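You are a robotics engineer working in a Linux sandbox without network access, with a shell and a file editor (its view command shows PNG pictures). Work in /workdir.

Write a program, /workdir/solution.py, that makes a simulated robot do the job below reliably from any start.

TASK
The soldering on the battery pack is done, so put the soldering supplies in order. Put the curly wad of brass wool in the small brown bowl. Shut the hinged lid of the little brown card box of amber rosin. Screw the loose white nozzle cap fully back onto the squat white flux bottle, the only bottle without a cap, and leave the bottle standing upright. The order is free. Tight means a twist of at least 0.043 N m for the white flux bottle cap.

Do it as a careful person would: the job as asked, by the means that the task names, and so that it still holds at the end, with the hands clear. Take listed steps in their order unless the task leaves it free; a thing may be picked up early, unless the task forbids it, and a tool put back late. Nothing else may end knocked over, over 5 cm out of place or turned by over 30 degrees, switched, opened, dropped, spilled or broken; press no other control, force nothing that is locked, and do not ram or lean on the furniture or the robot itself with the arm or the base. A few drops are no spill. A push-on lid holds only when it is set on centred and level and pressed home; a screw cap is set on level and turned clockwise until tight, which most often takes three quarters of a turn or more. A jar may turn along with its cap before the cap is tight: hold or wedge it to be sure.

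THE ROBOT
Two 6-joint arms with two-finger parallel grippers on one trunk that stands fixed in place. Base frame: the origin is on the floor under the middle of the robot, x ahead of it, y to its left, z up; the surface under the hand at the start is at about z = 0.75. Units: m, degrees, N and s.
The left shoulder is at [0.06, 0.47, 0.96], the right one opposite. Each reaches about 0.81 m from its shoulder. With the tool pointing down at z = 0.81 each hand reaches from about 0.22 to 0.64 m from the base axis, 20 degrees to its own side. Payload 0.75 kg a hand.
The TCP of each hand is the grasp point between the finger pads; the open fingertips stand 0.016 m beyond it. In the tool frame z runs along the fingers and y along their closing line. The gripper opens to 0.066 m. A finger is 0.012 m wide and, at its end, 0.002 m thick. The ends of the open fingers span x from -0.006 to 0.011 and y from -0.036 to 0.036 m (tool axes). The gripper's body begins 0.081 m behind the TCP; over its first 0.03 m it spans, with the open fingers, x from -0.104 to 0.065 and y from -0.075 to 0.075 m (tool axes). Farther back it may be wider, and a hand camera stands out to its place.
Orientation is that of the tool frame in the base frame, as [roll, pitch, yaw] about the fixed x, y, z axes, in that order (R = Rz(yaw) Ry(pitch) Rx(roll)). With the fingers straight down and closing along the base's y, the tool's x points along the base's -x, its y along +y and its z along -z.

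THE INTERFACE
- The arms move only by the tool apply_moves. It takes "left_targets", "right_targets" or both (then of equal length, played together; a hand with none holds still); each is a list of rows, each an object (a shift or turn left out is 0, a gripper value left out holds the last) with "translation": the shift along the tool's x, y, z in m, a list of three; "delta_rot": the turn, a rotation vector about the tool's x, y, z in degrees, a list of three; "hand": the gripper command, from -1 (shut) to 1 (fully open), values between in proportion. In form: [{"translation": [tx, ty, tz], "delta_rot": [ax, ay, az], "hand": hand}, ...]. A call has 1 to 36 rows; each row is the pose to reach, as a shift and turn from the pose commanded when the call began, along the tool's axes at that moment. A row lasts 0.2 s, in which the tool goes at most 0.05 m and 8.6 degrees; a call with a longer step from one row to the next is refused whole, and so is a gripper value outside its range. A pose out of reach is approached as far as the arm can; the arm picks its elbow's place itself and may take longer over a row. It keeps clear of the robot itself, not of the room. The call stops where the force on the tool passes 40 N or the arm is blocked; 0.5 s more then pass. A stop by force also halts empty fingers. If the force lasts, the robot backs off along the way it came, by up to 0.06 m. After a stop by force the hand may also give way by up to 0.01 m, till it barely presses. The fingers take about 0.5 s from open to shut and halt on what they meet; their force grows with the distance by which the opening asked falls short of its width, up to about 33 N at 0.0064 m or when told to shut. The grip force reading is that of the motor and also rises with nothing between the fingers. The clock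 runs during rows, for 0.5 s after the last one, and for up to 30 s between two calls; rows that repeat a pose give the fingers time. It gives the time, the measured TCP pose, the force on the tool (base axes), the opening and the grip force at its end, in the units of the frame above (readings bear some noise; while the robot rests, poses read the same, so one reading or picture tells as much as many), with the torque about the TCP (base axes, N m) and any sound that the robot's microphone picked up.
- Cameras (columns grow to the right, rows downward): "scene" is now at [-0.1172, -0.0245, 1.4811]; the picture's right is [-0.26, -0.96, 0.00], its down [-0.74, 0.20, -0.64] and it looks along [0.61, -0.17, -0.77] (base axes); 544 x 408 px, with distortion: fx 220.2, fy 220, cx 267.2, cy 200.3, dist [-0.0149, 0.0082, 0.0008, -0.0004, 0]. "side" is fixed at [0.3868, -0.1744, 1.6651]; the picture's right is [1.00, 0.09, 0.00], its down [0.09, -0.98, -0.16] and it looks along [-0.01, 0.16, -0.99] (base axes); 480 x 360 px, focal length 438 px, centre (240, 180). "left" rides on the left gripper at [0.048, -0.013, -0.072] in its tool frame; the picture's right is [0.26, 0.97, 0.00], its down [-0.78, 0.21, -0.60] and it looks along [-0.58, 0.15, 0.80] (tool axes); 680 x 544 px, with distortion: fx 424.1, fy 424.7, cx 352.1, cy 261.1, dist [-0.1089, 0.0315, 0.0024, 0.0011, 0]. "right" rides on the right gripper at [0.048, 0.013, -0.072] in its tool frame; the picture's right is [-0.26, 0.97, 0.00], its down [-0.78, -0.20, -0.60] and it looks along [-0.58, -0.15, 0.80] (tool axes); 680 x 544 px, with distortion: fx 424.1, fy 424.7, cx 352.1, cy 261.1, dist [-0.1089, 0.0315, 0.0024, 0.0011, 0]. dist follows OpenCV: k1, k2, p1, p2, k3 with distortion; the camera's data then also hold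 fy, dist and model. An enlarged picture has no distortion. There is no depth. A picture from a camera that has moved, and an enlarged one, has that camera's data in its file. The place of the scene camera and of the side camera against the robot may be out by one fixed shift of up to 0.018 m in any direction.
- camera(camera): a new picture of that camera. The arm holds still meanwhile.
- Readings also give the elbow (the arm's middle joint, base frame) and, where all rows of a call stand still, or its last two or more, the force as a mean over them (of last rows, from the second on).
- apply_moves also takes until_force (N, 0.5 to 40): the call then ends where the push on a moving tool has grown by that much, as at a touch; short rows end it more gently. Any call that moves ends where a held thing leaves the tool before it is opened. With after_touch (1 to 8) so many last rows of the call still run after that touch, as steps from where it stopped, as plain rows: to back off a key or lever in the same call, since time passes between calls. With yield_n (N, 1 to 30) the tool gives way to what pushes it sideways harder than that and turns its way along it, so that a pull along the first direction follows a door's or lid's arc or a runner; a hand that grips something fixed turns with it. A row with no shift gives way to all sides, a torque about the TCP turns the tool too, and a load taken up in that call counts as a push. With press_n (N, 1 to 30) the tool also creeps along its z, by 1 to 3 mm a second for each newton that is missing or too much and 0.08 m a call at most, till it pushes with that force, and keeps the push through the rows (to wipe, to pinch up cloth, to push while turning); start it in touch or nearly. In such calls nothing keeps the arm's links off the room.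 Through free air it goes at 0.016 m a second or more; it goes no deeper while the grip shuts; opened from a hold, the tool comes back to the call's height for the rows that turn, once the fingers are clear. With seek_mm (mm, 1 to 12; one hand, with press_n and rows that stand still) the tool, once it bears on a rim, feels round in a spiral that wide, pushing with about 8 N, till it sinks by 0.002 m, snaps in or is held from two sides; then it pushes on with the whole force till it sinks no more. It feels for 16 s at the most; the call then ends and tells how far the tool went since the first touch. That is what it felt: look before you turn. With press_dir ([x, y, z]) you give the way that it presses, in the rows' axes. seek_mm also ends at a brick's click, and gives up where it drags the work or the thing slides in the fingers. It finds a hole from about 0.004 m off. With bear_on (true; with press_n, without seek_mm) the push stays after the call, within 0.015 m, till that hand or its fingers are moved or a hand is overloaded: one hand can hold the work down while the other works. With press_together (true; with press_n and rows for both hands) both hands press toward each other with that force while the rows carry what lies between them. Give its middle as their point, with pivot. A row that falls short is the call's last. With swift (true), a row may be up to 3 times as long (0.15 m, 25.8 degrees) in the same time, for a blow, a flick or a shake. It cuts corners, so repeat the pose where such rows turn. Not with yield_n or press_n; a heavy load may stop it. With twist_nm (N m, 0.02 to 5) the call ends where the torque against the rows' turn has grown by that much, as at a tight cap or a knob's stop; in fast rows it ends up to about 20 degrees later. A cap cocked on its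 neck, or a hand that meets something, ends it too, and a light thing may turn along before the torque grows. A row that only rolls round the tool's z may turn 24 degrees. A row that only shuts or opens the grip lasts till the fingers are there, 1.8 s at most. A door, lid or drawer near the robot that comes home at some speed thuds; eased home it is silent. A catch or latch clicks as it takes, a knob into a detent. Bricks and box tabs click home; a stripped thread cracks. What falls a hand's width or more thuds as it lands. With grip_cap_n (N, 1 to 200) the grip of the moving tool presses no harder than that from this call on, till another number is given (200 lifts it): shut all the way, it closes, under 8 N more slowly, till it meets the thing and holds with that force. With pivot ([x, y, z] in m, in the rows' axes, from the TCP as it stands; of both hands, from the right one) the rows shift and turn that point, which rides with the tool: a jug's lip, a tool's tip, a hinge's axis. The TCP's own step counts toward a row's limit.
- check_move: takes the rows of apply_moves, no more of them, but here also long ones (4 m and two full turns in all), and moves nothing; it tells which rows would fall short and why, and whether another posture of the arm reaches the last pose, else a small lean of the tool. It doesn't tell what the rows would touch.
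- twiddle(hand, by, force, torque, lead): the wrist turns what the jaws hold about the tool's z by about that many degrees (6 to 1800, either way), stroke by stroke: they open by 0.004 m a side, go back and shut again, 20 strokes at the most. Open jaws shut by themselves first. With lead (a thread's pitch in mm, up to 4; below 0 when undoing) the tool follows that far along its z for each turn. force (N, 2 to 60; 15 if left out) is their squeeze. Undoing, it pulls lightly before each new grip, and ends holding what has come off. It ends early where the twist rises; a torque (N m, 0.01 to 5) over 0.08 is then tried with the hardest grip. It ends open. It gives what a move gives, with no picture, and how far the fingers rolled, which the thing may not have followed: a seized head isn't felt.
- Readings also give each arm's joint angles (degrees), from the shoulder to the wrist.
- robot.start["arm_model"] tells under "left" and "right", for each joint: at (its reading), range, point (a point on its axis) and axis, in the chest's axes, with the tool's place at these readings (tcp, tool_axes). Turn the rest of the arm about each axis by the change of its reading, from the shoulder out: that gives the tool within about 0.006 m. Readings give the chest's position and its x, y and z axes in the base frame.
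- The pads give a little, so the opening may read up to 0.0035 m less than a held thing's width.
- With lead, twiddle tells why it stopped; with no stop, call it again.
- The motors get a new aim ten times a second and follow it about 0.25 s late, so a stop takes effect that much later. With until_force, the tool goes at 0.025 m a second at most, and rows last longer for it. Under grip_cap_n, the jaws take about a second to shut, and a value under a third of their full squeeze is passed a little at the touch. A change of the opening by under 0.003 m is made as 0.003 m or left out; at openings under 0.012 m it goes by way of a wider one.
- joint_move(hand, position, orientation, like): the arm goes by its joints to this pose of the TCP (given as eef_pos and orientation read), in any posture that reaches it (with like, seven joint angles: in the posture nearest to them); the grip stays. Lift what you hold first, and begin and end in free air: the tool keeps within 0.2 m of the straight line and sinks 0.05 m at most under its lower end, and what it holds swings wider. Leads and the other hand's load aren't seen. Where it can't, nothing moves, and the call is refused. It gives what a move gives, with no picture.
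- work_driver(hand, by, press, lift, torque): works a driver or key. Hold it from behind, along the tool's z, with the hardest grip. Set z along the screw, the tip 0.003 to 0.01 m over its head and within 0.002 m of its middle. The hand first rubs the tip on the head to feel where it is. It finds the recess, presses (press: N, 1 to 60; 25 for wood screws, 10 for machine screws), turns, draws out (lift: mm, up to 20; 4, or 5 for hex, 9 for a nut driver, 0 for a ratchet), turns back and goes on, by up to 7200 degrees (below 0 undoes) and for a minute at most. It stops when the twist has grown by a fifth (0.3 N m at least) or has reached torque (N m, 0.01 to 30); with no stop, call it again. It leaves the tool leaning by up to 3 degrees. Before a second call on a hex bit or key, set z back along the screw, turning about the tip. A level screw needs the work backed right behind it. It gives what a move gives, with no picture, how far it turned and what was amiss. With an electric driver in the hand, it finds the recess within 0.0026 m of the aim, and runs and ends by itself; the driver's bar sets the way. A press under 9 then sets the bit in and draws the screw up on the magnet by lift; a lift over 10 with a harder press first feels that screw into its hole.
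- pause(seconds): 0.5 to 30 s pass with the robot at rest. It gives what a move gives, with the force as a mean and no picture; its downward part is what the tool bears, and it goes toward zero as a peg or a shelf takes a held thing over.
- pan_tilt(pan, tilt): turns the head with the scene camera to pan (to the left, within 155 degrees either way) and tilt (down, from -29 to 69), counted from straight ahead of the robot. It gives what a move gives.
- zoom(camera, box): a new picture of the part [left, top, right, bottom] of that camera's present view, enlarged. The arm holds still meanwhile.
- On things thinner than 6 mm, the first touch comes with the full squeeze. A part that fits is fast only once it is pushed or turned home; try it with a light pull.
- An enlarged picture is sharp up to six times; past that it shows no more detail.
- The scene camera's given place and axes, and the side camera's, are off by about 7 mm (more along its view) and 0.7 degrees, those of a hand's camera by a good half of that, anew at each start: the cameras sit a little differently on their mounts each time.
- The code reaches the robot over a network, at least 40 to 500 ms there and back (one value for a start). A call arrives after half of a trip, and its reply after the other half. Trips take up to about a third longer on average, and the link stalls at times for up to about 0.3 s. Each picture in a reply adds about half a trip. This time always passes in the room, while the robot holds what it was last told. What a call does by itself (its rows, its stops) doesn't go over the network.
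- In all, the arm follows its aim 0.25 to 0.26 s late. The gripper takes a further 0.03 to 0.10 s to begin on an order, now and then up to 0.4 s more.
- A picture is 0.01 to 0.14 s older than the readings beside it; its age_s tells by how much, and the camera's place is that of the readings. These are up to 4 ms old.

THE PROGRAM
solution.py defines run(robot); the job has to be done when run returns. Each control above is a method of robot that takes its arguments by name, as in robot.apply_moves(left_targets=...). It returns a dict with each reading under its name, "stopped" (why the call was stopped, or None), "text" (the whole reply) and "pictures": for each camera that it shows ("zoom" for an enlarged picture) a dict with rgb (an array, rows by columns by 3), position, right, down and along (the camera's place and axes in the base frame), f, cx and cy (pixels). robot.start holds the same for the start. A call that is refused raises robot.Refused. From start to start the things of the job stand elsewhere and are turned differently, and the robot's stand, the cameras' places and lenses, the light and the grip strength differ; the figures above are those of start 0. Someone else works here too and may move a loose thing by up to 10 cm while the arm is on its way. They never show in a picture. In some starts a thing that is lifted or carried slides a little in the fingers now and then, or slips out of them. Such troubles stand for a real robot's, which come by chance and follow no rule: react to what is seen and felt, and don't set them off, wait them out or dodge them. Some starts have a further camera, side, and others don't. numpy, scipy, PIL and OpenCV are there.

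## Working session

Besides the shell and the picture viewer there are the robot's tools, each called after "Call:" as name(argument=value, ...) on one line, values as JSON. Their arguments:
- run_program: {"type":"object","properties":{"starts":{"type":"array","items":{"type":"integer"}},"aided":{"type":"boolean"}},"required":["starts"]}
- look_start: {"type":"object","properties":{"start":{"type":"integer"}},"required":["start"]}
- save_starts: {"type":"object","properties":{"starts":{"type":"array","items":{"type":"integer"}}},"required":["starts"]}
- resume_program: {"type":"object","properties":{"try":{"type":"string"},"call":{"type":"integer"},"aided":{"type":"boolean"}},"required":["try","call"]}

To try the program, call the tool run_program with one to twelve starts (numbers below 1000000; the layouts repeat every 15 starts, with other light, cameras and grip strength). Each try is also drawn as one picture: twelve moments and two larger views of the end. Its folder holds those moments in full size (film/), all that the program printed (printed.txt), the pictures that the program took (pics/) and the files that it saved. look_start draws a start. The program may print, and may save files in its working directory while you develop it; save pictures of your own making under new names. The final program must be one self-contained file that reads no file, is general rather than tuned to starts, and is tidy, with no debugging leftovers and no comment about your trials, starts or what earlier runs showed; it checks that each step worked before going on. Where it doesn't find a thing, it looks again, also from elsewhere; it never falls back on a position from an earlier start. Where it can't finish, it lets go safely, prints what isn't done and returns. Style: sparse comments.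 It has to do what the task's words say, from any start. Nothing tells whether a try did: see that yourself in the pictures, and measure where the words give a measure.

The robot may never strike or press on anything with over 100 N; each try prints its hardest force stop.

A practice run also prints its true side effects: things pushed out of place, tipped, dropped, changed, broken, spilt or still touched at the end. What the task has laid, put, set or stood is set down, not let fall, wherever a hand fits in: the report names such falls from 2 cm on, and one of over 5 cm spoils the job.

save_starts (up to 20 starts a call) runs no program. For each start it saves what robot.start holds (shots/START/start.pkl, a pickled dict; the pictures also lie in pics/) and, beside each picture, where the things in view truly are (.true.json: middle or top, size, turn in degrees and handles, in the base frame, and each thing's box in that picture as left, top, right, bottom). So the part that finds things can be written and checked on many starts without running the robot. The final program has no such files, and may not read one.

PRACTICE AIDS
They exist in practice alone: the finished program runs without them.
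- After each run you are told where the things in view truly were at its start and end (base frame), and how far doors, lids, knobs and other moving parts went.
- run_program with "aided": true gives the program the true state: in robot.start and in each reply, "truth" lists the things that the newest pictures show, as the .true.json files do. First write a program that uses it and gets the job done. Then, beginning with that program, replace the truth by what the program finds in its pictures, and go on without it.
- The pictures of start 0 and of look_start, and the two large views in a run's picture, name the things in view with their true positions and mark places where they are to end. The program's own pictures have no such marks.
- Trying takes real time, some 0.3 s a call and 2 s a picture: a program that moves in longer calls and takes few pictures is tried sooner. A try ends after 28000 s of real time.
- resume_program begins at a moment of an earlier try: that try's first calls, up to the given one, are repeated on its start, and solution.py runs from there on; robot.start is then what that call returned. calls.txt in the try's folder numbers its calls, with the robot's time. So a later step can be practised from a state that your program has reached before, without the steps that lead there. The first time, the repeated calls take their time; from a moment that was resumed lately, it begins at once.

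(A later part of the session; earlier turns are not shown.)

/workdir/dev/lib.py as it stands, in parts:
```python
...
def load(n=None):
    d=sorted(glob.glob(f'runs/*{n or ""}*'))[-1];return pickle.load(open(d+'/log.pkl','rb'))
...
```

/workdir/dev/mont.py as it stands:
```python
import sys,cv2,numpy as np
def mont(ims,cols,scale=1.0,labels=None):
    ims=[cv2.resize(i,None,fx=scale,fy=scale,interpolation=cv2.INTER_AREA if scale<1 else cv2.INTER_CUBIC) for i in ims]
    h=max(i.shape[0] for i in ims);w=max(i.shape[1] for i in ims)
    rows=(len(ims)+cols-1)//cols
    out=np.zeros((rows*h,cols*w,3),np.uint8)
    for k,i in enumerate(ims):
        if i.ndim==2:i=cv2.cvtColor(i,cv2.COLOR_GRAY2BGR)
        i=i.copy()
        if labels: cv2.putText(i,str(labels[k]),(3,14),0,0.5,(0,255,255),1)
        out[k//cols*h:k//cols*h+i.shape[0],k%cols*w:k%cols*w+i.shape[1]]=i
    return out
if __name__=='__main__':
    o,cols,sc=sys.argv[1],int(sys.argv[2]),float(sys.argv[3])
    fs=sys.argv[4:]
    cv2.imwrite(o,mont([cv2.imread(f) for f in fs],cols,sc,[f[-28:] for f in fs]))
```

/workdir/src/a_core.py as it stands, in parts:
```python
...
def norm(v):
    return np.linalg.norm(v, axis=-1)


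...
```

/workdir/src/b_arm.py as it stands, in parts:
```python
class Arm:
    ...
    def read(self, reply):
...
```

```bash
cd /workdir; sed -n 1,430p src/d_job.py
```

```text
PAD = np.array([1.0, 0, 12.5]) * MM  # where a thing is gripped, in the tool frame
NEAR = 0.555  # how far from the shoulder the tool can point straight down
STROKE = 160  # degrees of wrist roll to either side
# What the hand keeps off, as upright cylinders (radius, height).
BULK = {"bottle": [(0.025, 0.055), (0.009, 0.07)], "cap": [(0.011, 0.014), (0.004, 0.036)],
        "capped bottle": [(0.025, 0.055), (0.011, 0.098)],
        "bowl": [(0.046, 0.027)], "wool": [(0.035, 0.017)], "box": [(0.033, 0.042)]}
# The height of the grip, the thing's width there and the opening before it.
GRIP = {"bottle": (0.034, 0.049, JAW), "cap": (0.007, 0.021, 0.04), "capped bottle": (HOME + 0.008, 0.021, 0.04),
        "wool": (0.007, 0.02, 0.042)}
PROFILE = {"bottle": BOTTLE, "cap": CAP, "capped bottle": capped(HOME)}
BENCH = [np.array([x, y, TABLE]) for x in (0.5, 0.65, 0.35) for y in (-0.1, 0.05, -0.25)]


def short_of(value, bad, good):
    return max(0.0, (good - value) / (good - bad)) ** 2 + 20 * (value < bad)


class Job:
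    def __init__(self, robot):
        self.robot = robot
        self.arm = Arm(robot, "right")
        self.at = {}
        self.curls = self.box = None
        self.held = self.hold = None
        self.lags = []

    def prepare(self):
        left, aside = Arm(self.robot, "left"), np.array([0.27, 0.27, 1.1])
        left.jump(left.posture(aside, left.facing(aside)))
        for waist in (8, 20, -4, 32):
            self.arm.jump(np.radians([waist, 40, 45, 0, 25, 0]))
            self.arm.find_mount()
            if self.arm.mount:
                break
        else:
            raise Trouble("the hand camera does not show the fingers")
        self.survey()
        for slant in (0, 60) if "bottle" in self.at else ():
            self.sight("bottle", self.watch(self.at["bottle"] + 0.03 * Z, 0.2, slant), 0.06)

    # Moving

    def gap(self, P, skip=()):
        gaps = [np.hypot(np.maximum(norm((P - p)[..., :2]) - r, 0), np.maximum(P[..., 2] - p[2] - h, 0)).min()
                for name, p in self.at.items() if name not in (self.held, *skip) for r, h in BULK[name]]
        return min(gaps, default=1.0)

    def load(self):
        """Points around the held thing, in the tool frame."""
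        if not self.held:
            return np.zeros((0, 3))
        ring = np.array([heading(a) for a in np.arange(24) * np.pi / 12]) * BULK[self.held][0][0]
        return self.hold.p + np.vstack([ring, ring / 2]) @ self.hold.R.T

    def strain(self, poses, width, skip=()):
        """How badly a chain of tool poses suits the arm and the things that stand about."""
        arm = self.arm
        if max(norm(p - 0.2 * R[:, 2] - arm.shoulder) for p, R in poses) > 0.6:
            return np.inf
        try:
            q = arm.posture(*poses[0])
            path = np.array([q, *arm.line(poses[1:], 0.02, q)])
        except Trouble:
            return np.inf
        poses = [arm.pose(q) for q in path]
        fingers, body, load = (np.vstack([P @ R.T + p for p, R in poses]) for P in (*hand_points(width), self.load()))
        return (3 * short_of(path[:, 2].min() / DEG, 42, 58) + short_of(path[:, 4].min() / DEG, 12, 28)
                + short_of(np.minimum(path - arm.limits[:, 0], arm.limits[:, 1] - path).min() / DEG, 5, 15)
                + short_of(self.gap(np.vstack([fingers, body, load]), skip), 0.003, 0.02)
                + short_of(body[:, 2].min() - TABLE, 0.015, 0.05))

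    def best(self, options, width, skip=()):
        """The poses of the easiest of some (cost, poses) options."""
        least, choice = 20.0, None
        for cost, poses in sorted(options, key=lambda o: o[0]):
            if cost < least:
                cost += self.strain(poses, width, skip)
                if cost < least:
                    least, choice = cost, poses
        if choice is None:
            raise Trouble("there is no free way")
        dbg('best', least, self.arm.posture(*choice[0]) / DEG)
        return choice

    def follow(self, path, **options):
        stop = self.arm.track(path, **options)
        if stop:
            raise Trouble("the arm stopped: " + stop)

    def go(self, *poses, step=0.015, **options):
        self.follow(self.arm.line(poses, step), **options)

    def raised(self, p, R):
        rise = max(0.0, TABLE + 0.12 - (np.vstack(hand_points(JAW)) @ R.T + p)[:, 2].min())
        return p + rise * (Z - 0.2 * self.arm.outward(p)), R

    def travel(self, p, R, width=None):
        """Go to a pose over the top of everything."""
        arm = self.arm
        self.go(self.raised(*arm.pose()), step=0.02)
        if arm.adrift:
            a, A = arm.pose()
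            arm.jump(arm.posture(*self.raised(a + 0.04 * Z - 0.02 * arm.outward(a), A)))
        q = arm.posture(*self.raised(p, R))
        across = np.linspace(arm.q, q, int(abs((q - arm.q) * (2, 2, 1.5, 1, 1, 1)).max() / (7 * DEG)) + 2)[1:]
        self.follow([*across, *arm.line([(p, R)], 0.02, q)], width=width)

    def withdraw(self, distance):
        a, A = self.arm.pose()
        self.go((a + distance * unit(Z - 2 * A[:, 2]), A), step=0.01)

    # Looking

    def viewing(self, c, R, distance):
        """The tool pose from which the camera sees c between the fingertips."""
        eye = self.arm.mount[0]
        return c - R @ (eye + unit(PAD - eye) * distance), R

    def watch(self, c, distance, slant=25):
        """Take a picture of c, from about slant degrees off the vertical."""
        arm, options = self.arm, []
        for tilt, (swing, roll), back in product(range(0, 60, 9), ((0, 0), (25, 165)), (0, 0.05, 0.1)):
            R = arm.facing(c, tilt, swing, roll)
            cost = abs(angle(R @ (arm.mount[0] - PAD), Z) / DEG - slant) / 40 + back * 5 + roll / 600
            options.append((cost, [self.viewing(c, R, distance + back)]))
        self.travel(*self.best(options, JAW)[0], JAW)
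        return arm.look()

    def sight_body(self, name, view, centre, radius):
        arm, profile = self.arm, PROFILE[name]
        fit = find_standing(view, profile, centre, radius, 2 if arm.taught else 6)
        if not fit:
            return None
        arm.learn(fit_body(view, profile, fit.p, fit.R, [0.03] * 3 + [0.2, 0.2, 0.01], 5))
        seen = (fit.p - view.p) @ view.R
        arm.place(view)
        dbg('body', fit.score, fit.shown, fit.p[2] / MM)
        return fit_body(view, profile, level(view.p + view.R @ seen, TABLE), np.eye(3),
                        [0.02, 0.02, MM, 0.01, 0.01, 0.01], 8).p

    def sight(self, name, view, radius=0.03, centre=None):
        """Note where the picture shows a thing, if it does."""
        centre, p = self.at[name] if centre is None else centre, None
        if name == "bowl":
            p = find_bowl(view, centre, radius)
        elif name == "wool":
            curls = find_wool(view, centre, radius)
            if curls is not None:
                p = level(cv2.minEnclosingCircle(curls[:, :2].astype(np.float32))[0], curls[0, 2])
                self.curls = curls - p
        elif name == "box":
            box = find_open_box(view, centre, radius)
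            if box:
                p, self.box = box.p, box
        else:
            p = self.sight_body(name, view, centre, radius)
        dbg('sight', name, radius, p is not None and p / MM, p is not None and (p - centre)[:2] / MM, T(name))
        if p is not None:
            self.at[name] = level(p, TABLE)
        return p is not None

    def search(self, *names):
        """Look for things where they were last seen, then all over the bench; forget those not found."""
        last = [self.at[name] for name in names if name in self.at]
        missing = list(names)
        for slant, c in [*product((25, 0), last), *product((25, 0), BENCH)]:
            view = self.watch(c, 0.33, slant)
            missing = [name for name in missing if not self.sight(name, view, 0.22, c)]
            if not missing:
                break
        for name in missing:
            self.at.pop(name, None)

    def need(self, *names):
        for name in names:
            if name not in self.at:
                raise Trouble(f"the {name} is nowhere to be seen")

    def survey(self, *names):
        """Find these things anew, and with them the tall ones that could be in the way."""
        self.search(*(["capped bottle"] if "capped bottle" in self.at else ["cap", "bottle"]), *names)
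        self.need(*names)

    def shifted(self, name, view):
        """How far a thing is from where it was; without bound if the arm had to go and look for it."""
        was = self.at[name]
        if self.sight(name, view) or self.sight(name, view, 0.13):
            return norm(self.at[name] - was)
        if self.held:
            raise Trouble(f"the {name} is not where it was")
        self.search(name)
        self.need(name)
        return np.inf

    # Picking and placing

    def clasp(self, name, force, slack):
        arm, (_, size, width) = self.arm, GRIP[name]
        arm.grip(0, force)
        st(arm, 'clasp')
        if abs(arm.width - size) > slack:
            arm.grip(width)
            return False
        a, A = arm.pose()
        self.held, self.hold = name, Fit((self.at[name] - a) @ A, A.T)
        return True

    def take(self, name, stances):
        """Grip a standing thing in the easiest of some (cost, tilt, swing, roll) stances."""
        arm, (height, _, width) = self.arm, GRIP[name]
        back = PROFILE[name][-1, 1] - height + 0.02
        for _ in range(6):
            options = []
            for cost, *stance in stances:
                R = arm.facing(self.at[name], *stance)
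                g = self.at[name] + height * Z - R @ PAD
                options.append((cost, [(g - back * R[:, 2], R), (g, R), (g + 0.02 * Z, R)]))
            way = self.best(options, width, [name])
            R = way[0][1]
            reach = height * Z - R @ PAD
            self.travel(*way[0], width=width)
            if self.shifted(name, arm.look()) > 0.015:
                continue
            g = self.at[name] + reach
            self.go((g - 0.7 * back * R[:, 2], R), (g + 0.004 * Z, R), step=0.008)
            if self.shifted(name, arm.look()) > 0.005:
                continue
            arm.settle(self.at[name] + reach, R, 2 * MM if name == "bottle" else MM)
            dbg('settled', (arm.pose()[0] - self.at[name] - reach) / MM)
            if self.shifted(name, arm.look()) > 0.003:
                continue
            if self.clasp(name, 14, 0.004):
                self.hold.p[1] = 0
                return
        raise Trouble(f"the {name} could not be gripped")

    def check_hold(self, view):
        """See how the bottle or the cap sits in the fingers now."""
        a, A = self.arm.pose()
        for reach in (4, 12, 30):
            fit = fit_body(view, PROFILE[self.held], a + A @ self.hold.p, A @ self.hold.R,
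                           np.r_[0.2 * MM, 0.05 * MM, 0.2 * MM, 0.003, 0.008, 0.001] * reach, reach, A, reach)
            if fit.score > 0.65:
                break
        dbg('hold', (fit.p - a) @ A / MM, fit.axis @ A / DEG, fit.score, T(self.held))
        if fit.score < 0.5:
            raise Trouble(f"the {self.held} has slipped")
        self.hold = Fit((fit.p - a) @ A, A.T @ fit.R)

    def holding_at(self, p, R):
        """The tool pose near R that has the held thing upright with its foot at p."""
        R = align(R @ self.hold.axis, Z) @ R
        return p - R @ self.hold.p, R

    def swung(self, goal, spin):
        """The turn about the vertical with which the hand reaches over to goal."""
        return turn_of(align(self.arm.outward(self.arm.pose()[0]), self.arm.outward(goal))) + spin * DEG * Z

    def carry_high(self, goal):
        A = self.arm.pose()[1]
        options = [(abs(spin) / 200, [self.holding_at(goal, turn(self.swung(goal, spin)) @ A)])
                   for spin in range(-90, 91, 15)]
        self.travel(*self.best(options, self.arm.width)[0])

    def carry_low(self, goal):
        """Take the held thing to goal, around what stands in the way if that can be done."""
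        a, A = self.arm.pose()
        p = a + A @ self.hold.p
        aside = unit(np.cross(Z, goal - p))
        options = []
        for lift, detour, spin in product((0.015, 0.05, 0.085), (0, -0.04, 0.04, -0.08, 0.08), range(-90, 91, 15)):
            start, end = level(p, TABLE + lift), level(goal, TABLE + lift)
            way = start, (start + end) / 2 + detour * aside, end
            poses = [self.holding_at(c, turn(k / 2 * self.swung(goal, spin)) @ A) for k, c in enumerate(way)]
            options.append((20 * lift + 4 * abs(detour) + abs(spin) / 200, poses))
        poses = self.best(options, self.arm.width)
        self.go(poses[0], step=0.008)
        self.go(*poses[1:], self.holding_at(goal, poses[-1][1]))

    def release(self, width):
        a, A = self.arm.pose()
        self.at[self.held] = level(a + A @ self.hold.p, TABLE)
        self.held = None
        self.arm.grip(width)

    def put(self, goal):
        arm, name = self.arm, self.held
        if name in PROFILE:
            self.check_hold(arm.look())
        R = arm.pose()[1]
        self.go(self.holding_at(goal + 0.008 * Z, R), self.holding_at(goal - 0.002 * Z, R), step=0.004)
        st(arm, 'down')
        self.release(GRIP[name][2])
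        self.withdraw(BULK[name][-1][1])

    def spot_for(self, name):
        """A clear, dark place on the bench over which the tool can point straight down."""
        arm = self.arm
        c = level(arm.shoulder, TABLE) + (NEAR - 0.04) * arm.outward(self.at[name])
        view = self.watch(c, 0.33)
        P, room = free_room(view, c, 0.16)
        cost = (norm(P - self.at[name]) + 3 * abs(norm((P - arm.shoulder)[..., :2]) - NEAR + 0.04)
                + 20 * np.maximum(BULK[name][0][0] + 0.02 - room, 0)
                + sample(blur(view.white, 20), view.project(P)) / 600)
        for other in self.at.keys() & PROFILE.keys() - {name}:
            cost += 5 * np.maximum(0.09 - norm(P - self.at[other]), 0)
        best = np.unravel_index(cost.argmin(), cost.shape)
        dbg('spot', P[best] / MM, room[best] / MM)
        if room[best] < BULK[name][0][0]:
            raise Trouble(f"there is no room for the {name}")
        return P[best]

    def bring_near(self, name):
        if norm(level(self.at[name] - self.arm.shoulder)) > NEAR:
            goal = self.spot_for(name)
            self.take(name, [(tilt / 80 + abs(swing) / 300 + roll / 600, tilt, swing, roll)
                             for tilt, swing, roll in product(range(0, 61, 6), range(-60, 61, 15), (0, 180))])
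            self.carry_low(goal + 0.012 * Z)
            self.put(goal)
            if self.shifted(name, self.arm.look()) > 0.02:
                raise Trouble(f"the {name} does not stand where it was put")

    # The wool

    def pinch_of(self, R):
        """Where across the wool jaws of this heading close best, and how badly."""
        across = unit(level(R[:, 1]))
        along = np.cross(Z, across)
        s, t = self.curls @ along, self.curls @ across
        options = []
        for off in np.arange(-12, 13, 3) * MM:
            strip = t[abs(s - s.mean() - off) < 0.006]
            if len(strip) and s.min() + 0.012 < s.mean() + off < s.max() - 0.012:
                middle = (s.mean() + off) * along + (strip.min() + strip.max()) / 2 * across
                options.append((100 * np.ptp(strip) + 30 * abs(off), middle))
        return min(options, key=lambda o: o[0], default=(np.inf, np.zeros(3)))

    def take_wool(self):
        arm, width = self.arm, GRIP["wool"][2]
        tips = np.array([(x, y, TIP) for x in (-0.002, 0.008) for y in (-width / 2, width / 2)])

        def grasp(R):
            cost, middle = self.pinch_of(R)
            g = level(self.at["wool"] + middle - R @ (0.003, 0, 0.012), TABLE + MM - (tips @ R[2]).min())
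            return cost + 5 * abs(R[2, 1]), g

        for _ in range(6):
            options = []
            for tilt, swing, roll in product(range(0, 50, 6), range(-75, 76, 15), (0, 25, -25, 50, -50, 155, -155, 180)):
                R = arm.facing(self.at["wool"], tilt, swing, roll)
                cost, g = grasp(R)
                options.append((cost + tilt / 60, [self.viewing(self.at["wool"], R, 0.19), (g - 0.04 * R[:, 2], R), (g, R)]))
            above, R = self.best(options, width, ["wool"])[0]
            self.travel(above, R, JAW)
            if self.shifted("wool", arm.look()) > 0.015:
                continue
            g = grasp(R)[1]
            self.go((g - 0.04 * R[:, 2], R), (g + 0.004 * Z, R), step=0.008, width=width)
            arm.settle(g, R, MM, 2)
            dbg('settled', (arm.pose()[0] - g) / MM, arm.look() and T('wool'))
            if self.clasp("wool", 10, 0.014):
                return
        raise Trouble("the wool could not be gripped")

    def wool_in_bowl(self):
        for slant in (0, 25):
            view = self.watch(self.at["bowl"], 0.24, slant)
            if self.sight("bowl", view, 0.12):
                curls = find_wool(view, self.at["bowl"], 0.04, TABLE + 0.018)
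                if curls is not None:
                    dbg('in bowl', (curls.mean(0) - self.at["bowl"]) / MM, norm((curls - self.at["bowl"])[:, :2]).max() / MM, T('wool'))
                    return (norm((curls - self.at["bowl"])[:, :2]) < 0.046).mean() > 0.95
        return False

    def stow_wool(self):
        arm = self.arm
        self.survey("wool", "bowl")
        self.take_wool()
        for _ in range(6):
            self.carry_high(self.at["bowl"] + 0.045 * Z)
            if self.shifted("bowl", arm.look()) < 0.004:
                break
        else:
            raise Trouble("the bowl does not stay put")
        R = arm.pose()[1]
        self.go(self.holding_at(self.at["bowl"] + 0.032 * Z, R), step=0.006)
        arm.settle(*self.holding_at(self.at["bowl"] + 0.03 * Z, R), 2 * MM, 3)
        self.go(self.holding_at(self.at["bowl"] + 0.01 * Z, R), step=0.004)
        st(arm, 'wool down'); dbg(arm.look() and T('wool'), T('bowl'))
        self.release(arm.width + 0.016)
        self.withdraw(0.05)
        if not self.wool_in_bowl():
            raise Trouble("it does not lie in the bowl")

    # The rosin box

    def sweep_lid(self):
        """Draw one fingertip along the lid's arc from behind, and press the lid down."""
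        arm, width = self.arm, 0.024
        arc = [(0.033, 0, 0.06), (0.033, 0, 0.033), lid_point(90 * DEG, 0.02)]
        arc += [lid_point(a * DEG, 0.02, 0.002) for a in (70, 50, 30, 15, 0)]

        def sweep(R):
            tip = R @ (0.003, np.sign(R[:, 1] @ self.box.R[:, 0]) * width / 2, TIP)
            return [(self.box.p + self.box.R @ a - tip, R) for a in arc]

        options = []
        for tilt, swing, roll in product(range(5, 61, 5), range(-60, 61, 15), range(-170, 181, 10)):
            R = arm.facing(self.box.p, tilt, swing, roll)
            askew = np.arccos(min(1, abs(R[:, 1] @ self.box.R[:, 0]))) / DEG
            if askew < 45:
                options.append((tilt / 80 + (askew / 20) ** 2 + 0.5 * (R[2, 0] < 0), sweep(R)))
        above, R = self.best(options, width, ["box"])[0]
        self.travel(above + self.box.R @ (-0.025, 0, 0.025), R, JAW)
        view = arm.look()
        if angle(view.p - self.box.p, Z) < 25 * DEG:
            self.sight("box", view)
        poses = sweep(R)
        self.go(poses[0], step=0.008, width=width)
        self.go(*poses[1:], step=0.004)
        arm.play([arm.q + arm.bearing(3)] * 3)
        st(arm, 'lid'); dbg('LID', (arm.pose()[0] - poses[-1][0]) / MM, R[2, 0])
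        p = arm.pose()[0]
        self.go((p + 0.03 * Z, R), step=0.008)
        return p[2] - poses[-1][0][2] < 0.006

    def shut_box(self):
```

```bash
cd /workdir; sed -n '431,$p' src/d_job.py
```

```text
        self.survey("box")
        pressed = False
        for _ in range(5):
            view = self.watch(self.at["box"], 0.22, 0)
            if not self.sight("box", view, 0.1):
                if not label_shown(view, self.at["box"]):
                    self.survey("box")
                    continue
                if pressed:
                    dbg('SHUT', T('lid'), T('box'))
                    return
            pressed = self.sweep_lid()
        raise Trouble("the lid does not stay shut")

    # The cap

    def look_past_cap(self):
        view = self.arm.look()
        a, A = self.arm.pose()
        view.hide(outline(CAP + (MM, 0), a + A @ self.hold.p, A @ self.hold.R, view.p, MM)[0])
        return view

    def seat_cap(self):
        """Set the cap on the neck, so that it sinks down to the thread."""
        arm = self.arm
        self.take("cap", [(abs(roll + 90) / 600, 0, 0, roll) for roll in range(-150, 151, 15)])
        arm.grip(0)
        R = arm.facing(self.at["bottle"], roll=-STROKE)
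        above, aside = (NECK + 0.012) * Z, 0.035 * R[:, 0]
        self.travel(*self.holding_at(self.at["bottle"] + above + aside, R))
        for k in range(10):
            self.check_hold(arm.look())
            if angle(self.hold.axis, -Z) > 3.5 * DEG or abs(self.hold.p[0] - PAD[0]) > 0.003:
                raise Trouble("the cap sits askew in the fingers")
            for over, slack in ((above, 0.02), ((NECK + 0.005) * Z, 0.005)):
                self.go(self.holding_at(self.at["bottle"] + over, R), step=0.004)
                if self.shifted("bottle", self.look_past_cap()) > slack:
                    raise Trouble("the bottle has moved")
            mouth = self.at["bottle"] + (NECK + 0.0025) * Z + (k > 2) * MM * heading(2.4 * k - 3)
            arm.settle(*self.holding_at(mouth, R), 0.5 * MM, 12)
            dbg('hover', (arm.pose()[0] - self.holding_at(self.at["bottle"] + NECK * Z, R)[0]) / MM, arm.look() and T('cap'), T('bottle'))
            # The last stretch is made with the shoulder alone, so that friction holds the other joints still.
            rise = np.eye(6)[1] / arm.forward(arm.q)[2][2, 1]
            self.follow([arm.q - depth * rise for depth in (0.004, 0.008, 0.012)])
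            a, A = arm.pose()
            dbg('seat', (a + A @ self.hold.p - self.at['bottle']) / MM, arm.look() and T('cap'), T('bottle')); st(arm, 'st')
            if (a + A @ self.hold.p)[2] < TABLE + (NECK + SEATED) / 2:
                self.at["capped bottle"] = self.at.pop("bottle")
                del self.at["cap"]
                self.held, self.lags = "capped bottle", []
                return
            self.go(self.holding_at(self.at["bottle"] + above, R), step=0.004)
            self.go(self.holding_at(self.at["bottle"] + above + aside, R))
        raise Trouble("the cap does not go onto the neck")

    def screw_cap(self):
        """Turn the cap clockwise for one stroke, wedging the bottle on the bench; tell whether it is tight."""
        arm, base = self.arm, self.arm.q
        while arm.q[5] < (STROKE - 10) * DEG:
            aim = base + arm.bearing(np.clip(len(self.lags) - 7, 8, 16))
            aim[5] = arm.q[5] + 20 * DEG
            stop = arm.play([aim])
            ss(arm)
            if stop:
                raise Trouble("the arm stopped: " + stop)
            # The wrist trails its aim in proportion to the twist; the first, free turns show its own friction.
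            self.lags.append(aim[5] - arm.q[5])
            twist = (np.median(self.lags[-5:]) - np.mean(self.lags[:8])) * arm.STIFFNESS[5]
            if len(self.lags) > 10 and twist > 1.8 * TIGHT:
                dbg('lags', np.array(self.lags) / DEG)
                return True
        return False

    def cap_is_home(self):
        view = self.watch(self.at["capped bottle"] + 0.05 * Z, 0.2, 55)
        if self.shifted("capped bottle", view) > 0.02:
            raise Trouble("the bottle has moved")
        fits = {rim: fit_body(view, capped(rim), self.at["capped bottle"], np.eye(3), [0.003] * 3 + [0.01] * 3)
                for rim in np.arange(HOME - MM, NECK, MM)}
        dbg('END', np.array([f.support for f in fits.values()]), T('cap'), T('bottle'))
        return max(fits, key=lambda rim: fits[rim].support) < (HOME + SEATED) / 2

    def cap_bottle(self):
        self.survey()
        if "capped bottle" not in self.at:
            self.need("bottle", "cap")
            self.bring_near("bottle")
            self.bring_near("cap")
            self.seat_cap()
        for _ in range(3):
            if not self.held:
                self.take("capped bottle", [(0, 0, 0, -STROKE)])
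            save(self)
            tight = self.screw_cap()
            self.release(GRIP["cap"][2])
            self.withdraw(0.045)
            if tight and self.cap_is_home():
                return
        raise Trouble("the cap does not come tight")

    def let_go(self):
        arm = self.arm
        if self.held in ("bottle", "cap", "wool"):
            arm.play([arm.aim] * 3)
            st(arm, 'letgo')
            try:
                if arm.width > 0.004:
                    self.carry_high(self.at[self.held] + 0.012 * Z)
                    self.put(self.at[self.held])
            except Trouble:
                pass
        self.held = None
        arm.grip(min(JAW, arm.width + 0.02))
        self.go(self.raised(*arm.pose()))
```

```bash
cd /workdir; ls runs | tail -12; cut -c1-220 runs/020_start6/dbg.txt | head -120; cat dev/lib.py dev/show.py
```

```text
019_start1
019_start3
019_start5
019_start6
019_start8
020_start10
020_start11
020_start12
020_start13
020_start14
020_start6
020_start9
[8] best 0.16 [44.37 22.18 78.67 -0.04 79.17  4.24]
[12] body 1. 1. 749.9
[12] sight cap 0.22 [ 582.99 -113.12  750.05] [ 82.99 -13.12] [[0.59, -0.115, 0.768], -90.0, 0]
[12] body 1. 1. 748.5
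[12] sight bottle 0.22 [597.08 -52.77 749.88] [97.08 47.23] [[0.603, -0.054, 0.785], 94.0, 0]
[12] best 0.62 [ 28.86  43.18  68.63  43.2   35.26 104.04]
[16] body 1. 1. 751.01
[16] sight bottle 0.06 [599.73 -53.16 750.12] [ 2.66 -0.38] [[0.603, -0.054, 0.785], 94.0, 0]
[16] best 0.06 [38.61 38.75 77.54  0.42 36.31  2.39]
[20] body 1. 1. 748.04
[20] sight bottle 0.06 [598.11 -56.03 749.6 ] [-1.63 -2.88] [[0.603, -0.054, 0.785], 94.0, 0]
[20] STEP stow_wool
[20] saved
[20] best 0.18 [37.33 35.43 56.63  1.72 87.87  3.05]
[23] body 1. 1. 750.65
[23] sight cap 0.22 [ 585.8  -114.4   750.23] [ 2.81 -1.28] [[0.59, -0.115, 0.768], -90.0, 0]
[23] body 1. 1. 750.4
[23] sight bottle 0.22 [598.11 -53.9  750.11] [15.12 59.22] [[0.603, -0.054, 0.785], 94.0, 0]
[23] sight wool 0.22 False False [[0.518, -0.029, 0.758], -110.0, 0]
[23] sight bowl 0.22 [ 559.99 -260.12  750.  ] [ -23. -147.] [[0.563, -0.26, 0.764], 160.0, 0]
[23] best 0.33 [22.3  25.91 87.09 62.57 36.6  83.1 ]
[27] sight wool 0.22 False False [[0.518, -0.029, 0.758], -110.0, 0]
[27] best 0.4 [ 26.13  32.4   63.43  24.7   54.74 123.17]
[30] sight wool 0.22 [513.49 -31.62 758.  ] [-69.5  81.5] [[0.518, -0.029, 0.758], -110.0, 0]
[30] best 3.39 [  43.93   48.74   56.92   -6.27   51.26 -161.3 ]
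[35] sight wool 0.03 [513.99 -33.12 758.  ] [ 0.5 -1.5] [[0.518, -0.029, 0.758], -110.0, 0]
[39] settled [0.23 0.51 0.63] [[0.518, -0.029, 0.758], -110.0, 0]
[41] clasp p [504.59 -26.92 767.17] q5 -155.11 lead [ 0.   -1.64 -0.39  0.14 -0.16 -0.1 ] F [0.6, 0.0, 0.4] Mz -0.05 w 0.0208 8.4 
[41] best 0.01 [  26.15   35.37   90.49  -13.88   32.13 -148.6 ]
[44] sight bowl 0.03 False False [[0.563, -0.26, 0.764], 160.0, 0]
[44] sight bowl 0.13 False False [[0.563, -0.26, 0.764], 160.0, 0]
[44] TROUBLE the bowl is not where it was
[45] letgo p [ 555.42 -249.88  814.97] q5 -149.57 lead [ 0.07 -0.21 -0.73 -0.96 -0.33  1.17] F [-14.2, -6.4, 4.6] Mz -0.07 w 0.0206 8.6 
[45] best 0. [  46.73   54.67   59.65  -10.4    43.4  -152.74]
[48] down p [504.77 -27.18 766.25] q5 -152.6 lead [ 0.05 -0.26 -0.72 -0.32 -0.7   0.29] F [-16.9, -19.0, 6.4] Mz -0.06 w 0.0202 9.4 
[54] STEP stow_wool
[54] saved
[54] best 0.22 [37.06 35.89 55.76  1.83 88.21  2.93]
[58] body 1. 1. 750.4
[58] sight cap 0.22 [ 585.21 -115.16  750.15] [-0.58 -0.76] [[0.59, -0.115, 0.768], -90.0, 0]
[58] body 1. 1. 750.15
[58] sight bottle 0.22 [597.64 -54.38 750.04] [11.84 60.01] [[0.603, -0.054, 0.785], 94.0, 0]
[58] sight wool 0.22 False False [[0.521, -0.027, 0.758], -113.0, 0]
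[58] sight bowl 0.22 [ 559.8 -260.4  750. ] [ -26. -146.] [[0.563, -0.26, 0.764], 160.0, 0]
[58] best 0.33 [22.48 26.13 86.71 62.44 36.59 83.33]
[62] sight wool 0.22 False False [[0.521, -0.027, 0.758], -113.0, 0]
[62] best 0.16 [46.88 34.57 58.05  1.89 87.2   2.94]
[66] sight wool 0.22 [513.93 -28.19 758.  ] [0.  5.5] [[0.521, -0.027, 0.758], -113.0, 0]
[66] best 3.09 [ 49.75  39.17  82.69 -12.74  36.33  30.71]
[69] sight wool 0.03 [515.43 -29.19 758.  ] [ 1.5 -1. ] [[0.521, -0.027, 0.758], -113.0, 0]
[73] settled [-1.12 -1.48  0.36] [[0.521, -0.027, 0.758], -113.0, 0]
[75] clasp p [505.23 -27.67 769.52] q5 23.48 lead [ 0.03 -1.62 -0.41 -0.12 -0.09  0.31] F [2.2, 2.6, -0.4] Mz -0.04 w 0.0185 9.4 
[75] best 0.01 [ 25.74  34.62  91.13 -12.97  32.59  29.47]
[76] TROUBLE the arm stopped: stopped in row 6 (right hand): the held thing left the tool; the commanded pose is now the measured one
[77] letgo p [490.51 -41.56 854.13] q5 21.8 lead [ 0.01 -0.01  0.03 -0.01 -0.02  0.01] F [-4.3, -3.9, -0.6] Mz 0. w 0.0 26. 
[80] STEP stow_wool
[80] saved
[80] best 0.2 [37.03 35.65 56.17  1.89 87.99  2.91]
[84] body 1. 1. 750.23
[84] sight cap 0.22 [ 585.62 -116.    750.1 ] [ 0.41 -0.84] [[0.59, -0.115, 0.768], -90.0, 0]
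[84] body 1. 1. 749.87
[84] sight bottle 0.22 [598.1  -54.8  749.96] [12.89 60.36] [[0.603, -0.054, 0.785], 94.0, 0]
[84] sight wool 0.22 [448.71  15.34 758.  ] [-136.5  130.5] [[0.462, 0.026, 0.755], 124.0, 164]
[84] sight bowl 0.22 [ 560.21 -261.16  750.  ] [ -25. -146.] [[0.563, -0.26, 0.764], 160.0, 0]
[84] best 2.56 [  57.49   46.79   62.59  -27.17   54.55 -114.93]
[88] sight wool 0.03 [455.11  31.03 758.  ] [ 6.4  15.69] [[0.462, 0.026, 0.755], 124.0, 164]
[88] best 3.82 [ 61.02  44.21  72.94 -19.66  45.95  52.15]
[92] sight wool 0.03 [444.61  13.53 758.  ] [-10.5 -17.5] [[0.462, 0.026, 0.755], 124.0, 164]
[92] best 2.73 [  55.37   49.48   55.49  -19.06   60.45 -122.96]
[96] sight wool 0.03 [455.68  29.64 758.  ] [11.07 16.11] [[0.462, 0.026, 0.755], 124.0, 164]
[96] best 4.39 [  57.61   50.44   55.57  -26.01   57.42 -117.08]
[99] sight wool 0.03 False False [[0.462, 0.026, 0.755], 124.0, 164]
[99] sight wool 0.13 False False [[0.462, 0.026, 0.755], 124.0, 164]
[99] best 0.3 [54.59 36.58 54.57  1.86 88.68  2.9 ]
[102] sight wool 0.22 [454.68  21.64 758.  ] [-1. -8.] [[0.462, 0.026, 0.755], 124.0, 164]
[102] best 2.26 [  57.32   48.77   58.79  -26.52   56.09 -116.11]
[105] sight wool 0.03 [455.52  35.01 758.  ] [ 0.84 13.37] [[0.462, 0.026, 0.755], 124.0, 164]
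[109] settled [-0.54  0.12  0.23] [[0.462, 0.026, 0.755], 124.0, 164]
[111] clasp p [451.51  14.59 766.46] q5 -112.01 lead [ 0.06 -1.63 -0.28 -0.38 -0.12  0.08] F [-3.8, -4.8, 0.3] Mz 0.11 w 0.0223 8.4 
[111] best 0.01 [  29.24   35.57   92.26  -36.13   39.09 -101.26]
[112] TROUBLE the arm stopped: stopped in row 7 (right hand): the held thing left the tool; the commanded pose is now the measured one
[113] letgo p [435.4   -5.1  883.26] q5 -117.15 lead [ 0.   -0.03  0.07 -0.04  0.02 -0.05] F [0.3, -0.6, 0.9] Mz -0.17 w 0.0 8.1 
[116] STEP shut_box
[116] saved
[116] best 0.19 [36.95 35.62 56.24  1.86 87.96  2.93]
[121] body 1. 1. 750.44
[121] sight cap 0.22 [ 585.37 -115.96  750.17] [-0.26  0.04] [[0.59, -0.115, 0.768], -90.0, 0]
[121] body 1. 1. 750.11
[121] sight bottle 0.22 [597.85 -55.03 750.02] [12.22 60.96] [[0.603, -0.054, 0.785], 94.0, 0]
[121] sight box 0.22 False False [[0.5, 0.07, 0.757], -90.0, 0]
[121] best 0.33 [22.4  26.03 86.86 62.51 36.58 83.24]
[125] sight box 0.22 False False [[0.5, 0.07, 0.757], -90.0, 0]
[125] best 0.4 [ 25.79  32.52  63.18  24.72  54.78 123.21]
[128] sight box 0.22 False False [[0.5, 0.07, 0.757], -90.0, 0]
[128] best 0.62 [ 26.44  32.35  68.81  37.43  45.3  110.62]
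[131] sight box 0.22 False False [[0.5, 0.07, 0.757], -90.0, 0]
[131] best 0.16 [43.54 22.53 77.91  1.88 79.36  3.41]
[135] sight box 0.22 False False [[0.5, 0.07, 0.757], -90.0, 0]
[135] best 0.33 [34.56 26.29 86.42 62.29 36.62 83.53]
[139] sight box 0.22 [494.  65. 750.] [-6. 15.] [[0.5, 0.07, 0.757], -90.0, 0]
[139] best 0.62 [ 41.7   45.68  65.99  44.08  35.92 102.69]
[142] sight box 0.1 [494.5  65.  750. ] [0.5 0. ] [[0.5, 0.07, 0.757], -90.0, 0]
[142] TROUBLE there is no free way
[145] STEP shut_box
[145] saved
[145] best 0.19 [36.97 35.57 56.3   1.88 87.94  2.92]
[149] body 1. 1. 750.28
[149] sight cap 0.22 [ 585.34 -115.98  750.09] [-0.03 -0.02] [[0.59, -0.115, 0.768], -90.0, 0]
[149] body 1. 1. 750.07
[149] sight bottle 0.22 [597.48 -55.04 750.01] [12.11 60.91] [[0.603, -0.054, 0.785], 94.0, 0]
[149] sight box 0.22 False False [[0.5, 0.07, 0.757], -90.0, 0]
[149] best 0.33 [22.39 25.98 86.97 62.56 36.5  83.16]
[153] sight box 0.22 False False [[0.5, 0.07, 0.757], -90.0, 0]
[153] best 0.33 [35.96 27.69 84.1  61.13 36.84 85.09]
[156] sight box 0.22 [494.  65. 750.] [-0.5  0. ] [[0.5, 0.07, 0.757], -90.0, 0]
[156] best 0.62 [ 41.71  45.68  66.    44.09  35.85 102.69]
[159] sight box 0.1 [494.5  65.  750. ] [ 0.5 -0. ] [[0.5, 0.07, 0.757], -90.0, 0]
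[159] TROUBLE there is no free way
[162] STEP shut_box
[162] saved
import pickle,sys,time,glob
sys.path.insert(0,'dev')
from mont import mont
for _f in sorted(glob.glob('src/*.py')): exec(compile(open(_f).read(),_f,'exec'))
np.set_printoptions(precision=2,suppress=True,linewidth=200)
def load(n=None):
    d=sorted(glob.glob(f'runs/*{n or ""}*'))[-1];return pickle.load(open(d+'/log.pkl','rb'))
class Fake:
    def __init__(s,L):s.start=L[0][2]
def pics(L,ids=None):
    o=[(i,list(r['pictures'].values())[0]['rgb'][...,::-1]) for i,(n,kw,r) in enumerate(L) if n in('camera','zoom') and 'pictures' in r and (ids is None or i in ids)]
    return [a[1] for a in o],[a[0] for a in o]
def views(n,ids=None):
    d=sorted(glob.glob(f'runs/*{n}'))[-1];L=pickle.load(open(d+'/log.pkl','rb'));V=pickle.load(open(d+'/views.pkl','rb'));tr={}
    for i,(nm,kw,r) in enumerate(L):
        for t in r.get('truth',[]):tr[t['name']]=t
        if i in V and V[i][4] and nm=='camera' and (ids is None or i in ids):
            pic=r['pictures']['right'];v=View(pic);v.p,v.R=V[i][4]
            for h in finger_hulls(V[i][2]):v.hide(h)
            v.p,v.R=V[i][:2];v.tool=V[i][3];v.bgr=pic['rgb'][...,::-1].copy();v.truth=dict(tr);v.tag=f"{d.split('/')[1].replace('_start','.')}:{i}";yield v
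def draw(v,P,col=(0,255,0)):
    for u in v.project(P):cv2.circle(v.bgr,tuple(np.clip(u+.5,-9,999).astype(int).tolist()),0,col,-1)
def crop(v,c,half,size=200):
    u=v.project(c);h=half/v.pixel(c);k=size/2/h
    return cv2.warpAffine(v.bgr,np.array([[k,0,size/2-k*u[0]],[0,k,size/2-k*u[1]]]),(size,size))
def runs(pat):return [d[5:] for d in sorted(glob.glob('runs/'+pat))]
dbg=lambda *a:None
exec(open('dev/lib.py').read())
L=load(sys.argv[1]);ids=[int(a) for a in sys.argv[4:]] or None
ims,ii=pics(L,ids);cv2.imwrite('view/a.png',mont(ims,int(sys.argv[2]),float(sys.argv[3]),ii))
```

View /workdir/runs/020_start6/film.png

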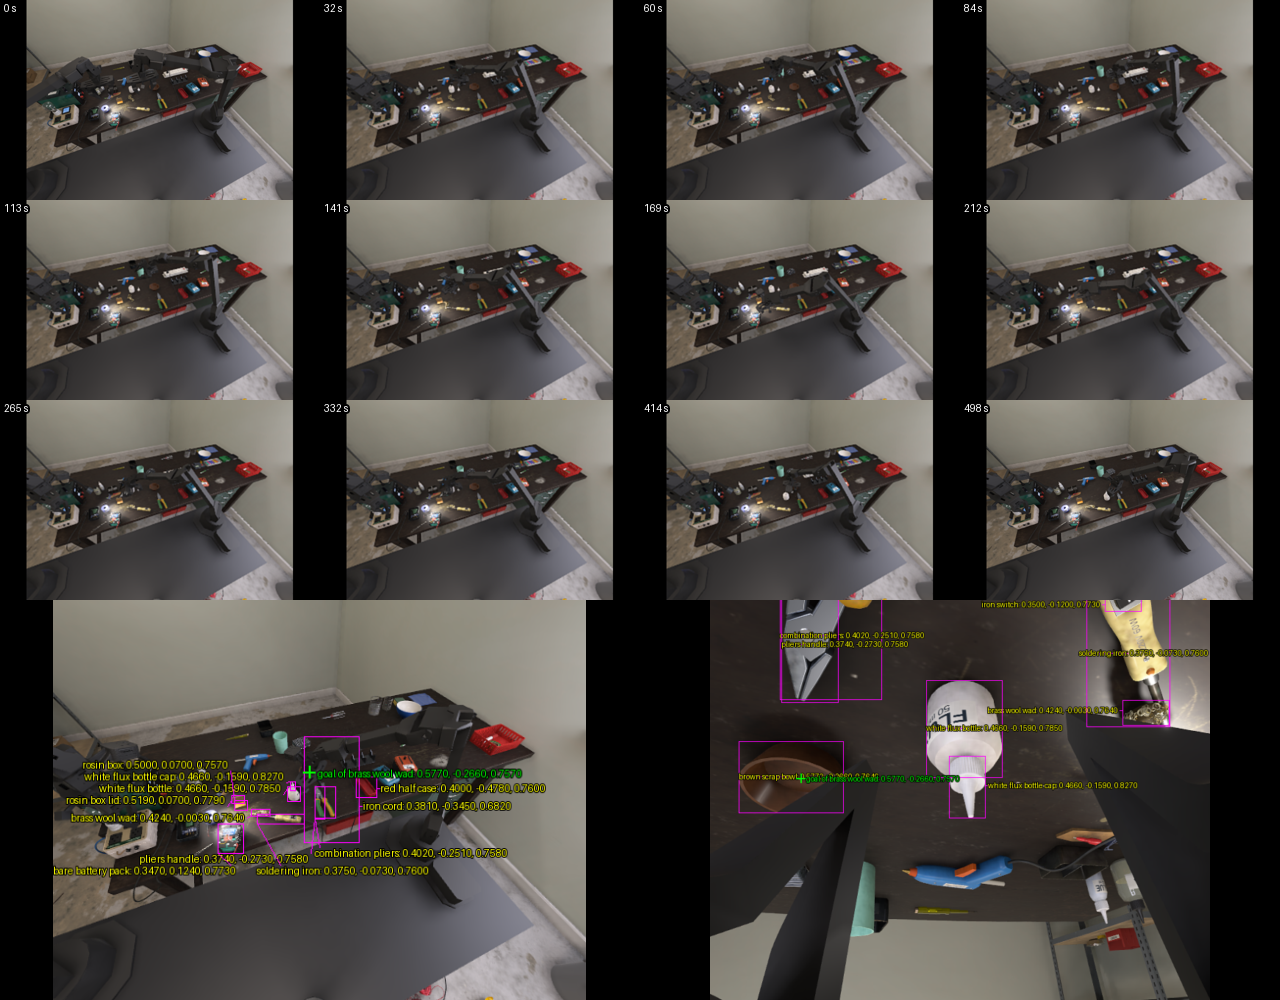

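```bash
cd /workdir; python3 dev/show.py 020_start6 3 0.65 23 27 44 58 69 73 88 92 109
```

```text
(no output)
```

View /workdir/view/a.png

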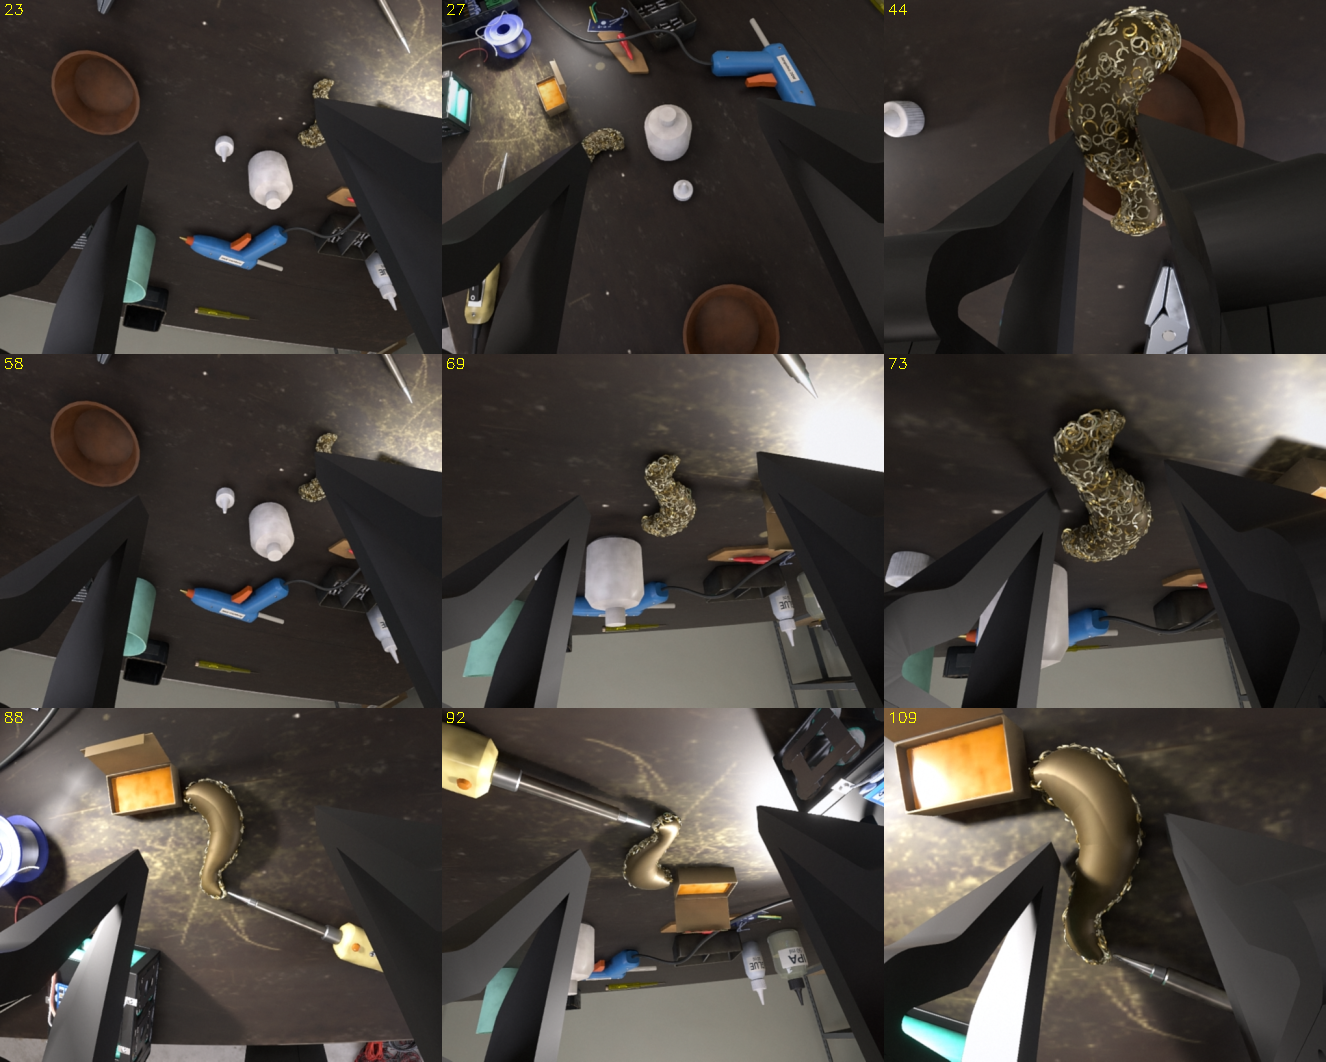

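```bash
cd /workdir; cat > dev/t8.py <<'E'
exec(open('dev/lib.py').read())
for d in sorted(glob.glob('runs/01[6-9]*')+glob.glob('runs/02*')):
    L=pickle.load(open(d+'/log.pkl','rb'));last=None;o=[]
    for i,(n,kw,r) in enumerate(L):
        if r.get('stopped') and 'left the tool' in r['stopped']:
            p=L[i-1][2]
            o.append((i,r['stopped'][:18],'of',len(kw['right_targets']),p['right_eef_pos'],r['right_eef_pos'],p['right_grip_width'],r['right_grip_width'],r['right_gripper_force'],[l for l in r['text'].split('\n') if 'sound' in l or 'thud' in l]))
        for t in r.get('truth',[]):
            if t['name']=='brown scrap bowl':
                if last is not None and norm(np.array(t['centre'])-last[1])>.003:o.append(('bowl',last,i,t['centre']))
                last=(i,t['centre'])
    print(d,len(L));[print('   ',a) for a in o]
E
python3 dev/t8.py
```

```text
runs/016_start0 139
runs/017_start0 24
runs/018_start1 231
runs/018_start2 144
runs/018_start4 209
runs/018_start5 218
    (214, 'stopped in row 5 (', 'of', 21, [0.4447, -0.1116, 0.8424], [0.4431, -0.1147, 0.8304], 0.002, 0.0, 26.0, [])
runs/018_start7 159
runs/019_start1 215
runs/019_start3 258
runs/019_start5 281
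runs/019_start6 269
    (26, 'stopped in row 4 (', 'of', 6, [0.5026, -0.0315, 0.773], [0.504, -0.0291, 0.8037], 0.0128, 0.0, 0.1, [])
    ('bowl', (41, [0.563, -0.26, 0.764]), 42, [0.584, -0.343, 0.764])
runs/019_start8 405
    ('bowl', (29, [0.537, -0.269, 0.764]), 30, [0.539, -0.266, 0.764])
runs/020_start10 206
runs/020_start11 199
runs/020_start12 224
runs/020_start13 256
    (33, 'stopped in row 3 (', 'of', 6, [0.4719, -0.0741, 0.7719], [0.4647, -0.0791, 0.8132], 0.0109, 0.0, 10.1, [])
    (156, 'stopped in row 12 ', 'of', 13, [0.5701, -0.0639, 0.8109], [0.4409, -0.1216, 0.8111], 0.0472, 0.0086, 0.0, [])
runs/020_start14 205
runs/020_start6 292
    (76, 'stopped in row 6 (', 'of', 7, [0.5101, -0.0295, 0.7692], [0.4947, -0.0427, 0.854], 0.0185, 0.0, 26.0, [])
    (112, 'stopped in row 7 (', 'of', 7, [0.4559, 0.0122, 0.7646], [0.4389, -0.0069, 0.8815], 0.0223, 0.0057, 0.0, [])
    ('bowl', (219, [0.564, -0.26, 0.764]), 220, [0.567, -0.261, 0.764])
    ('bowl', (221, [0.568, -0.261, 0.764]), 222, [0.577, -0.266, 0.764])
runs/020_start9 226
```

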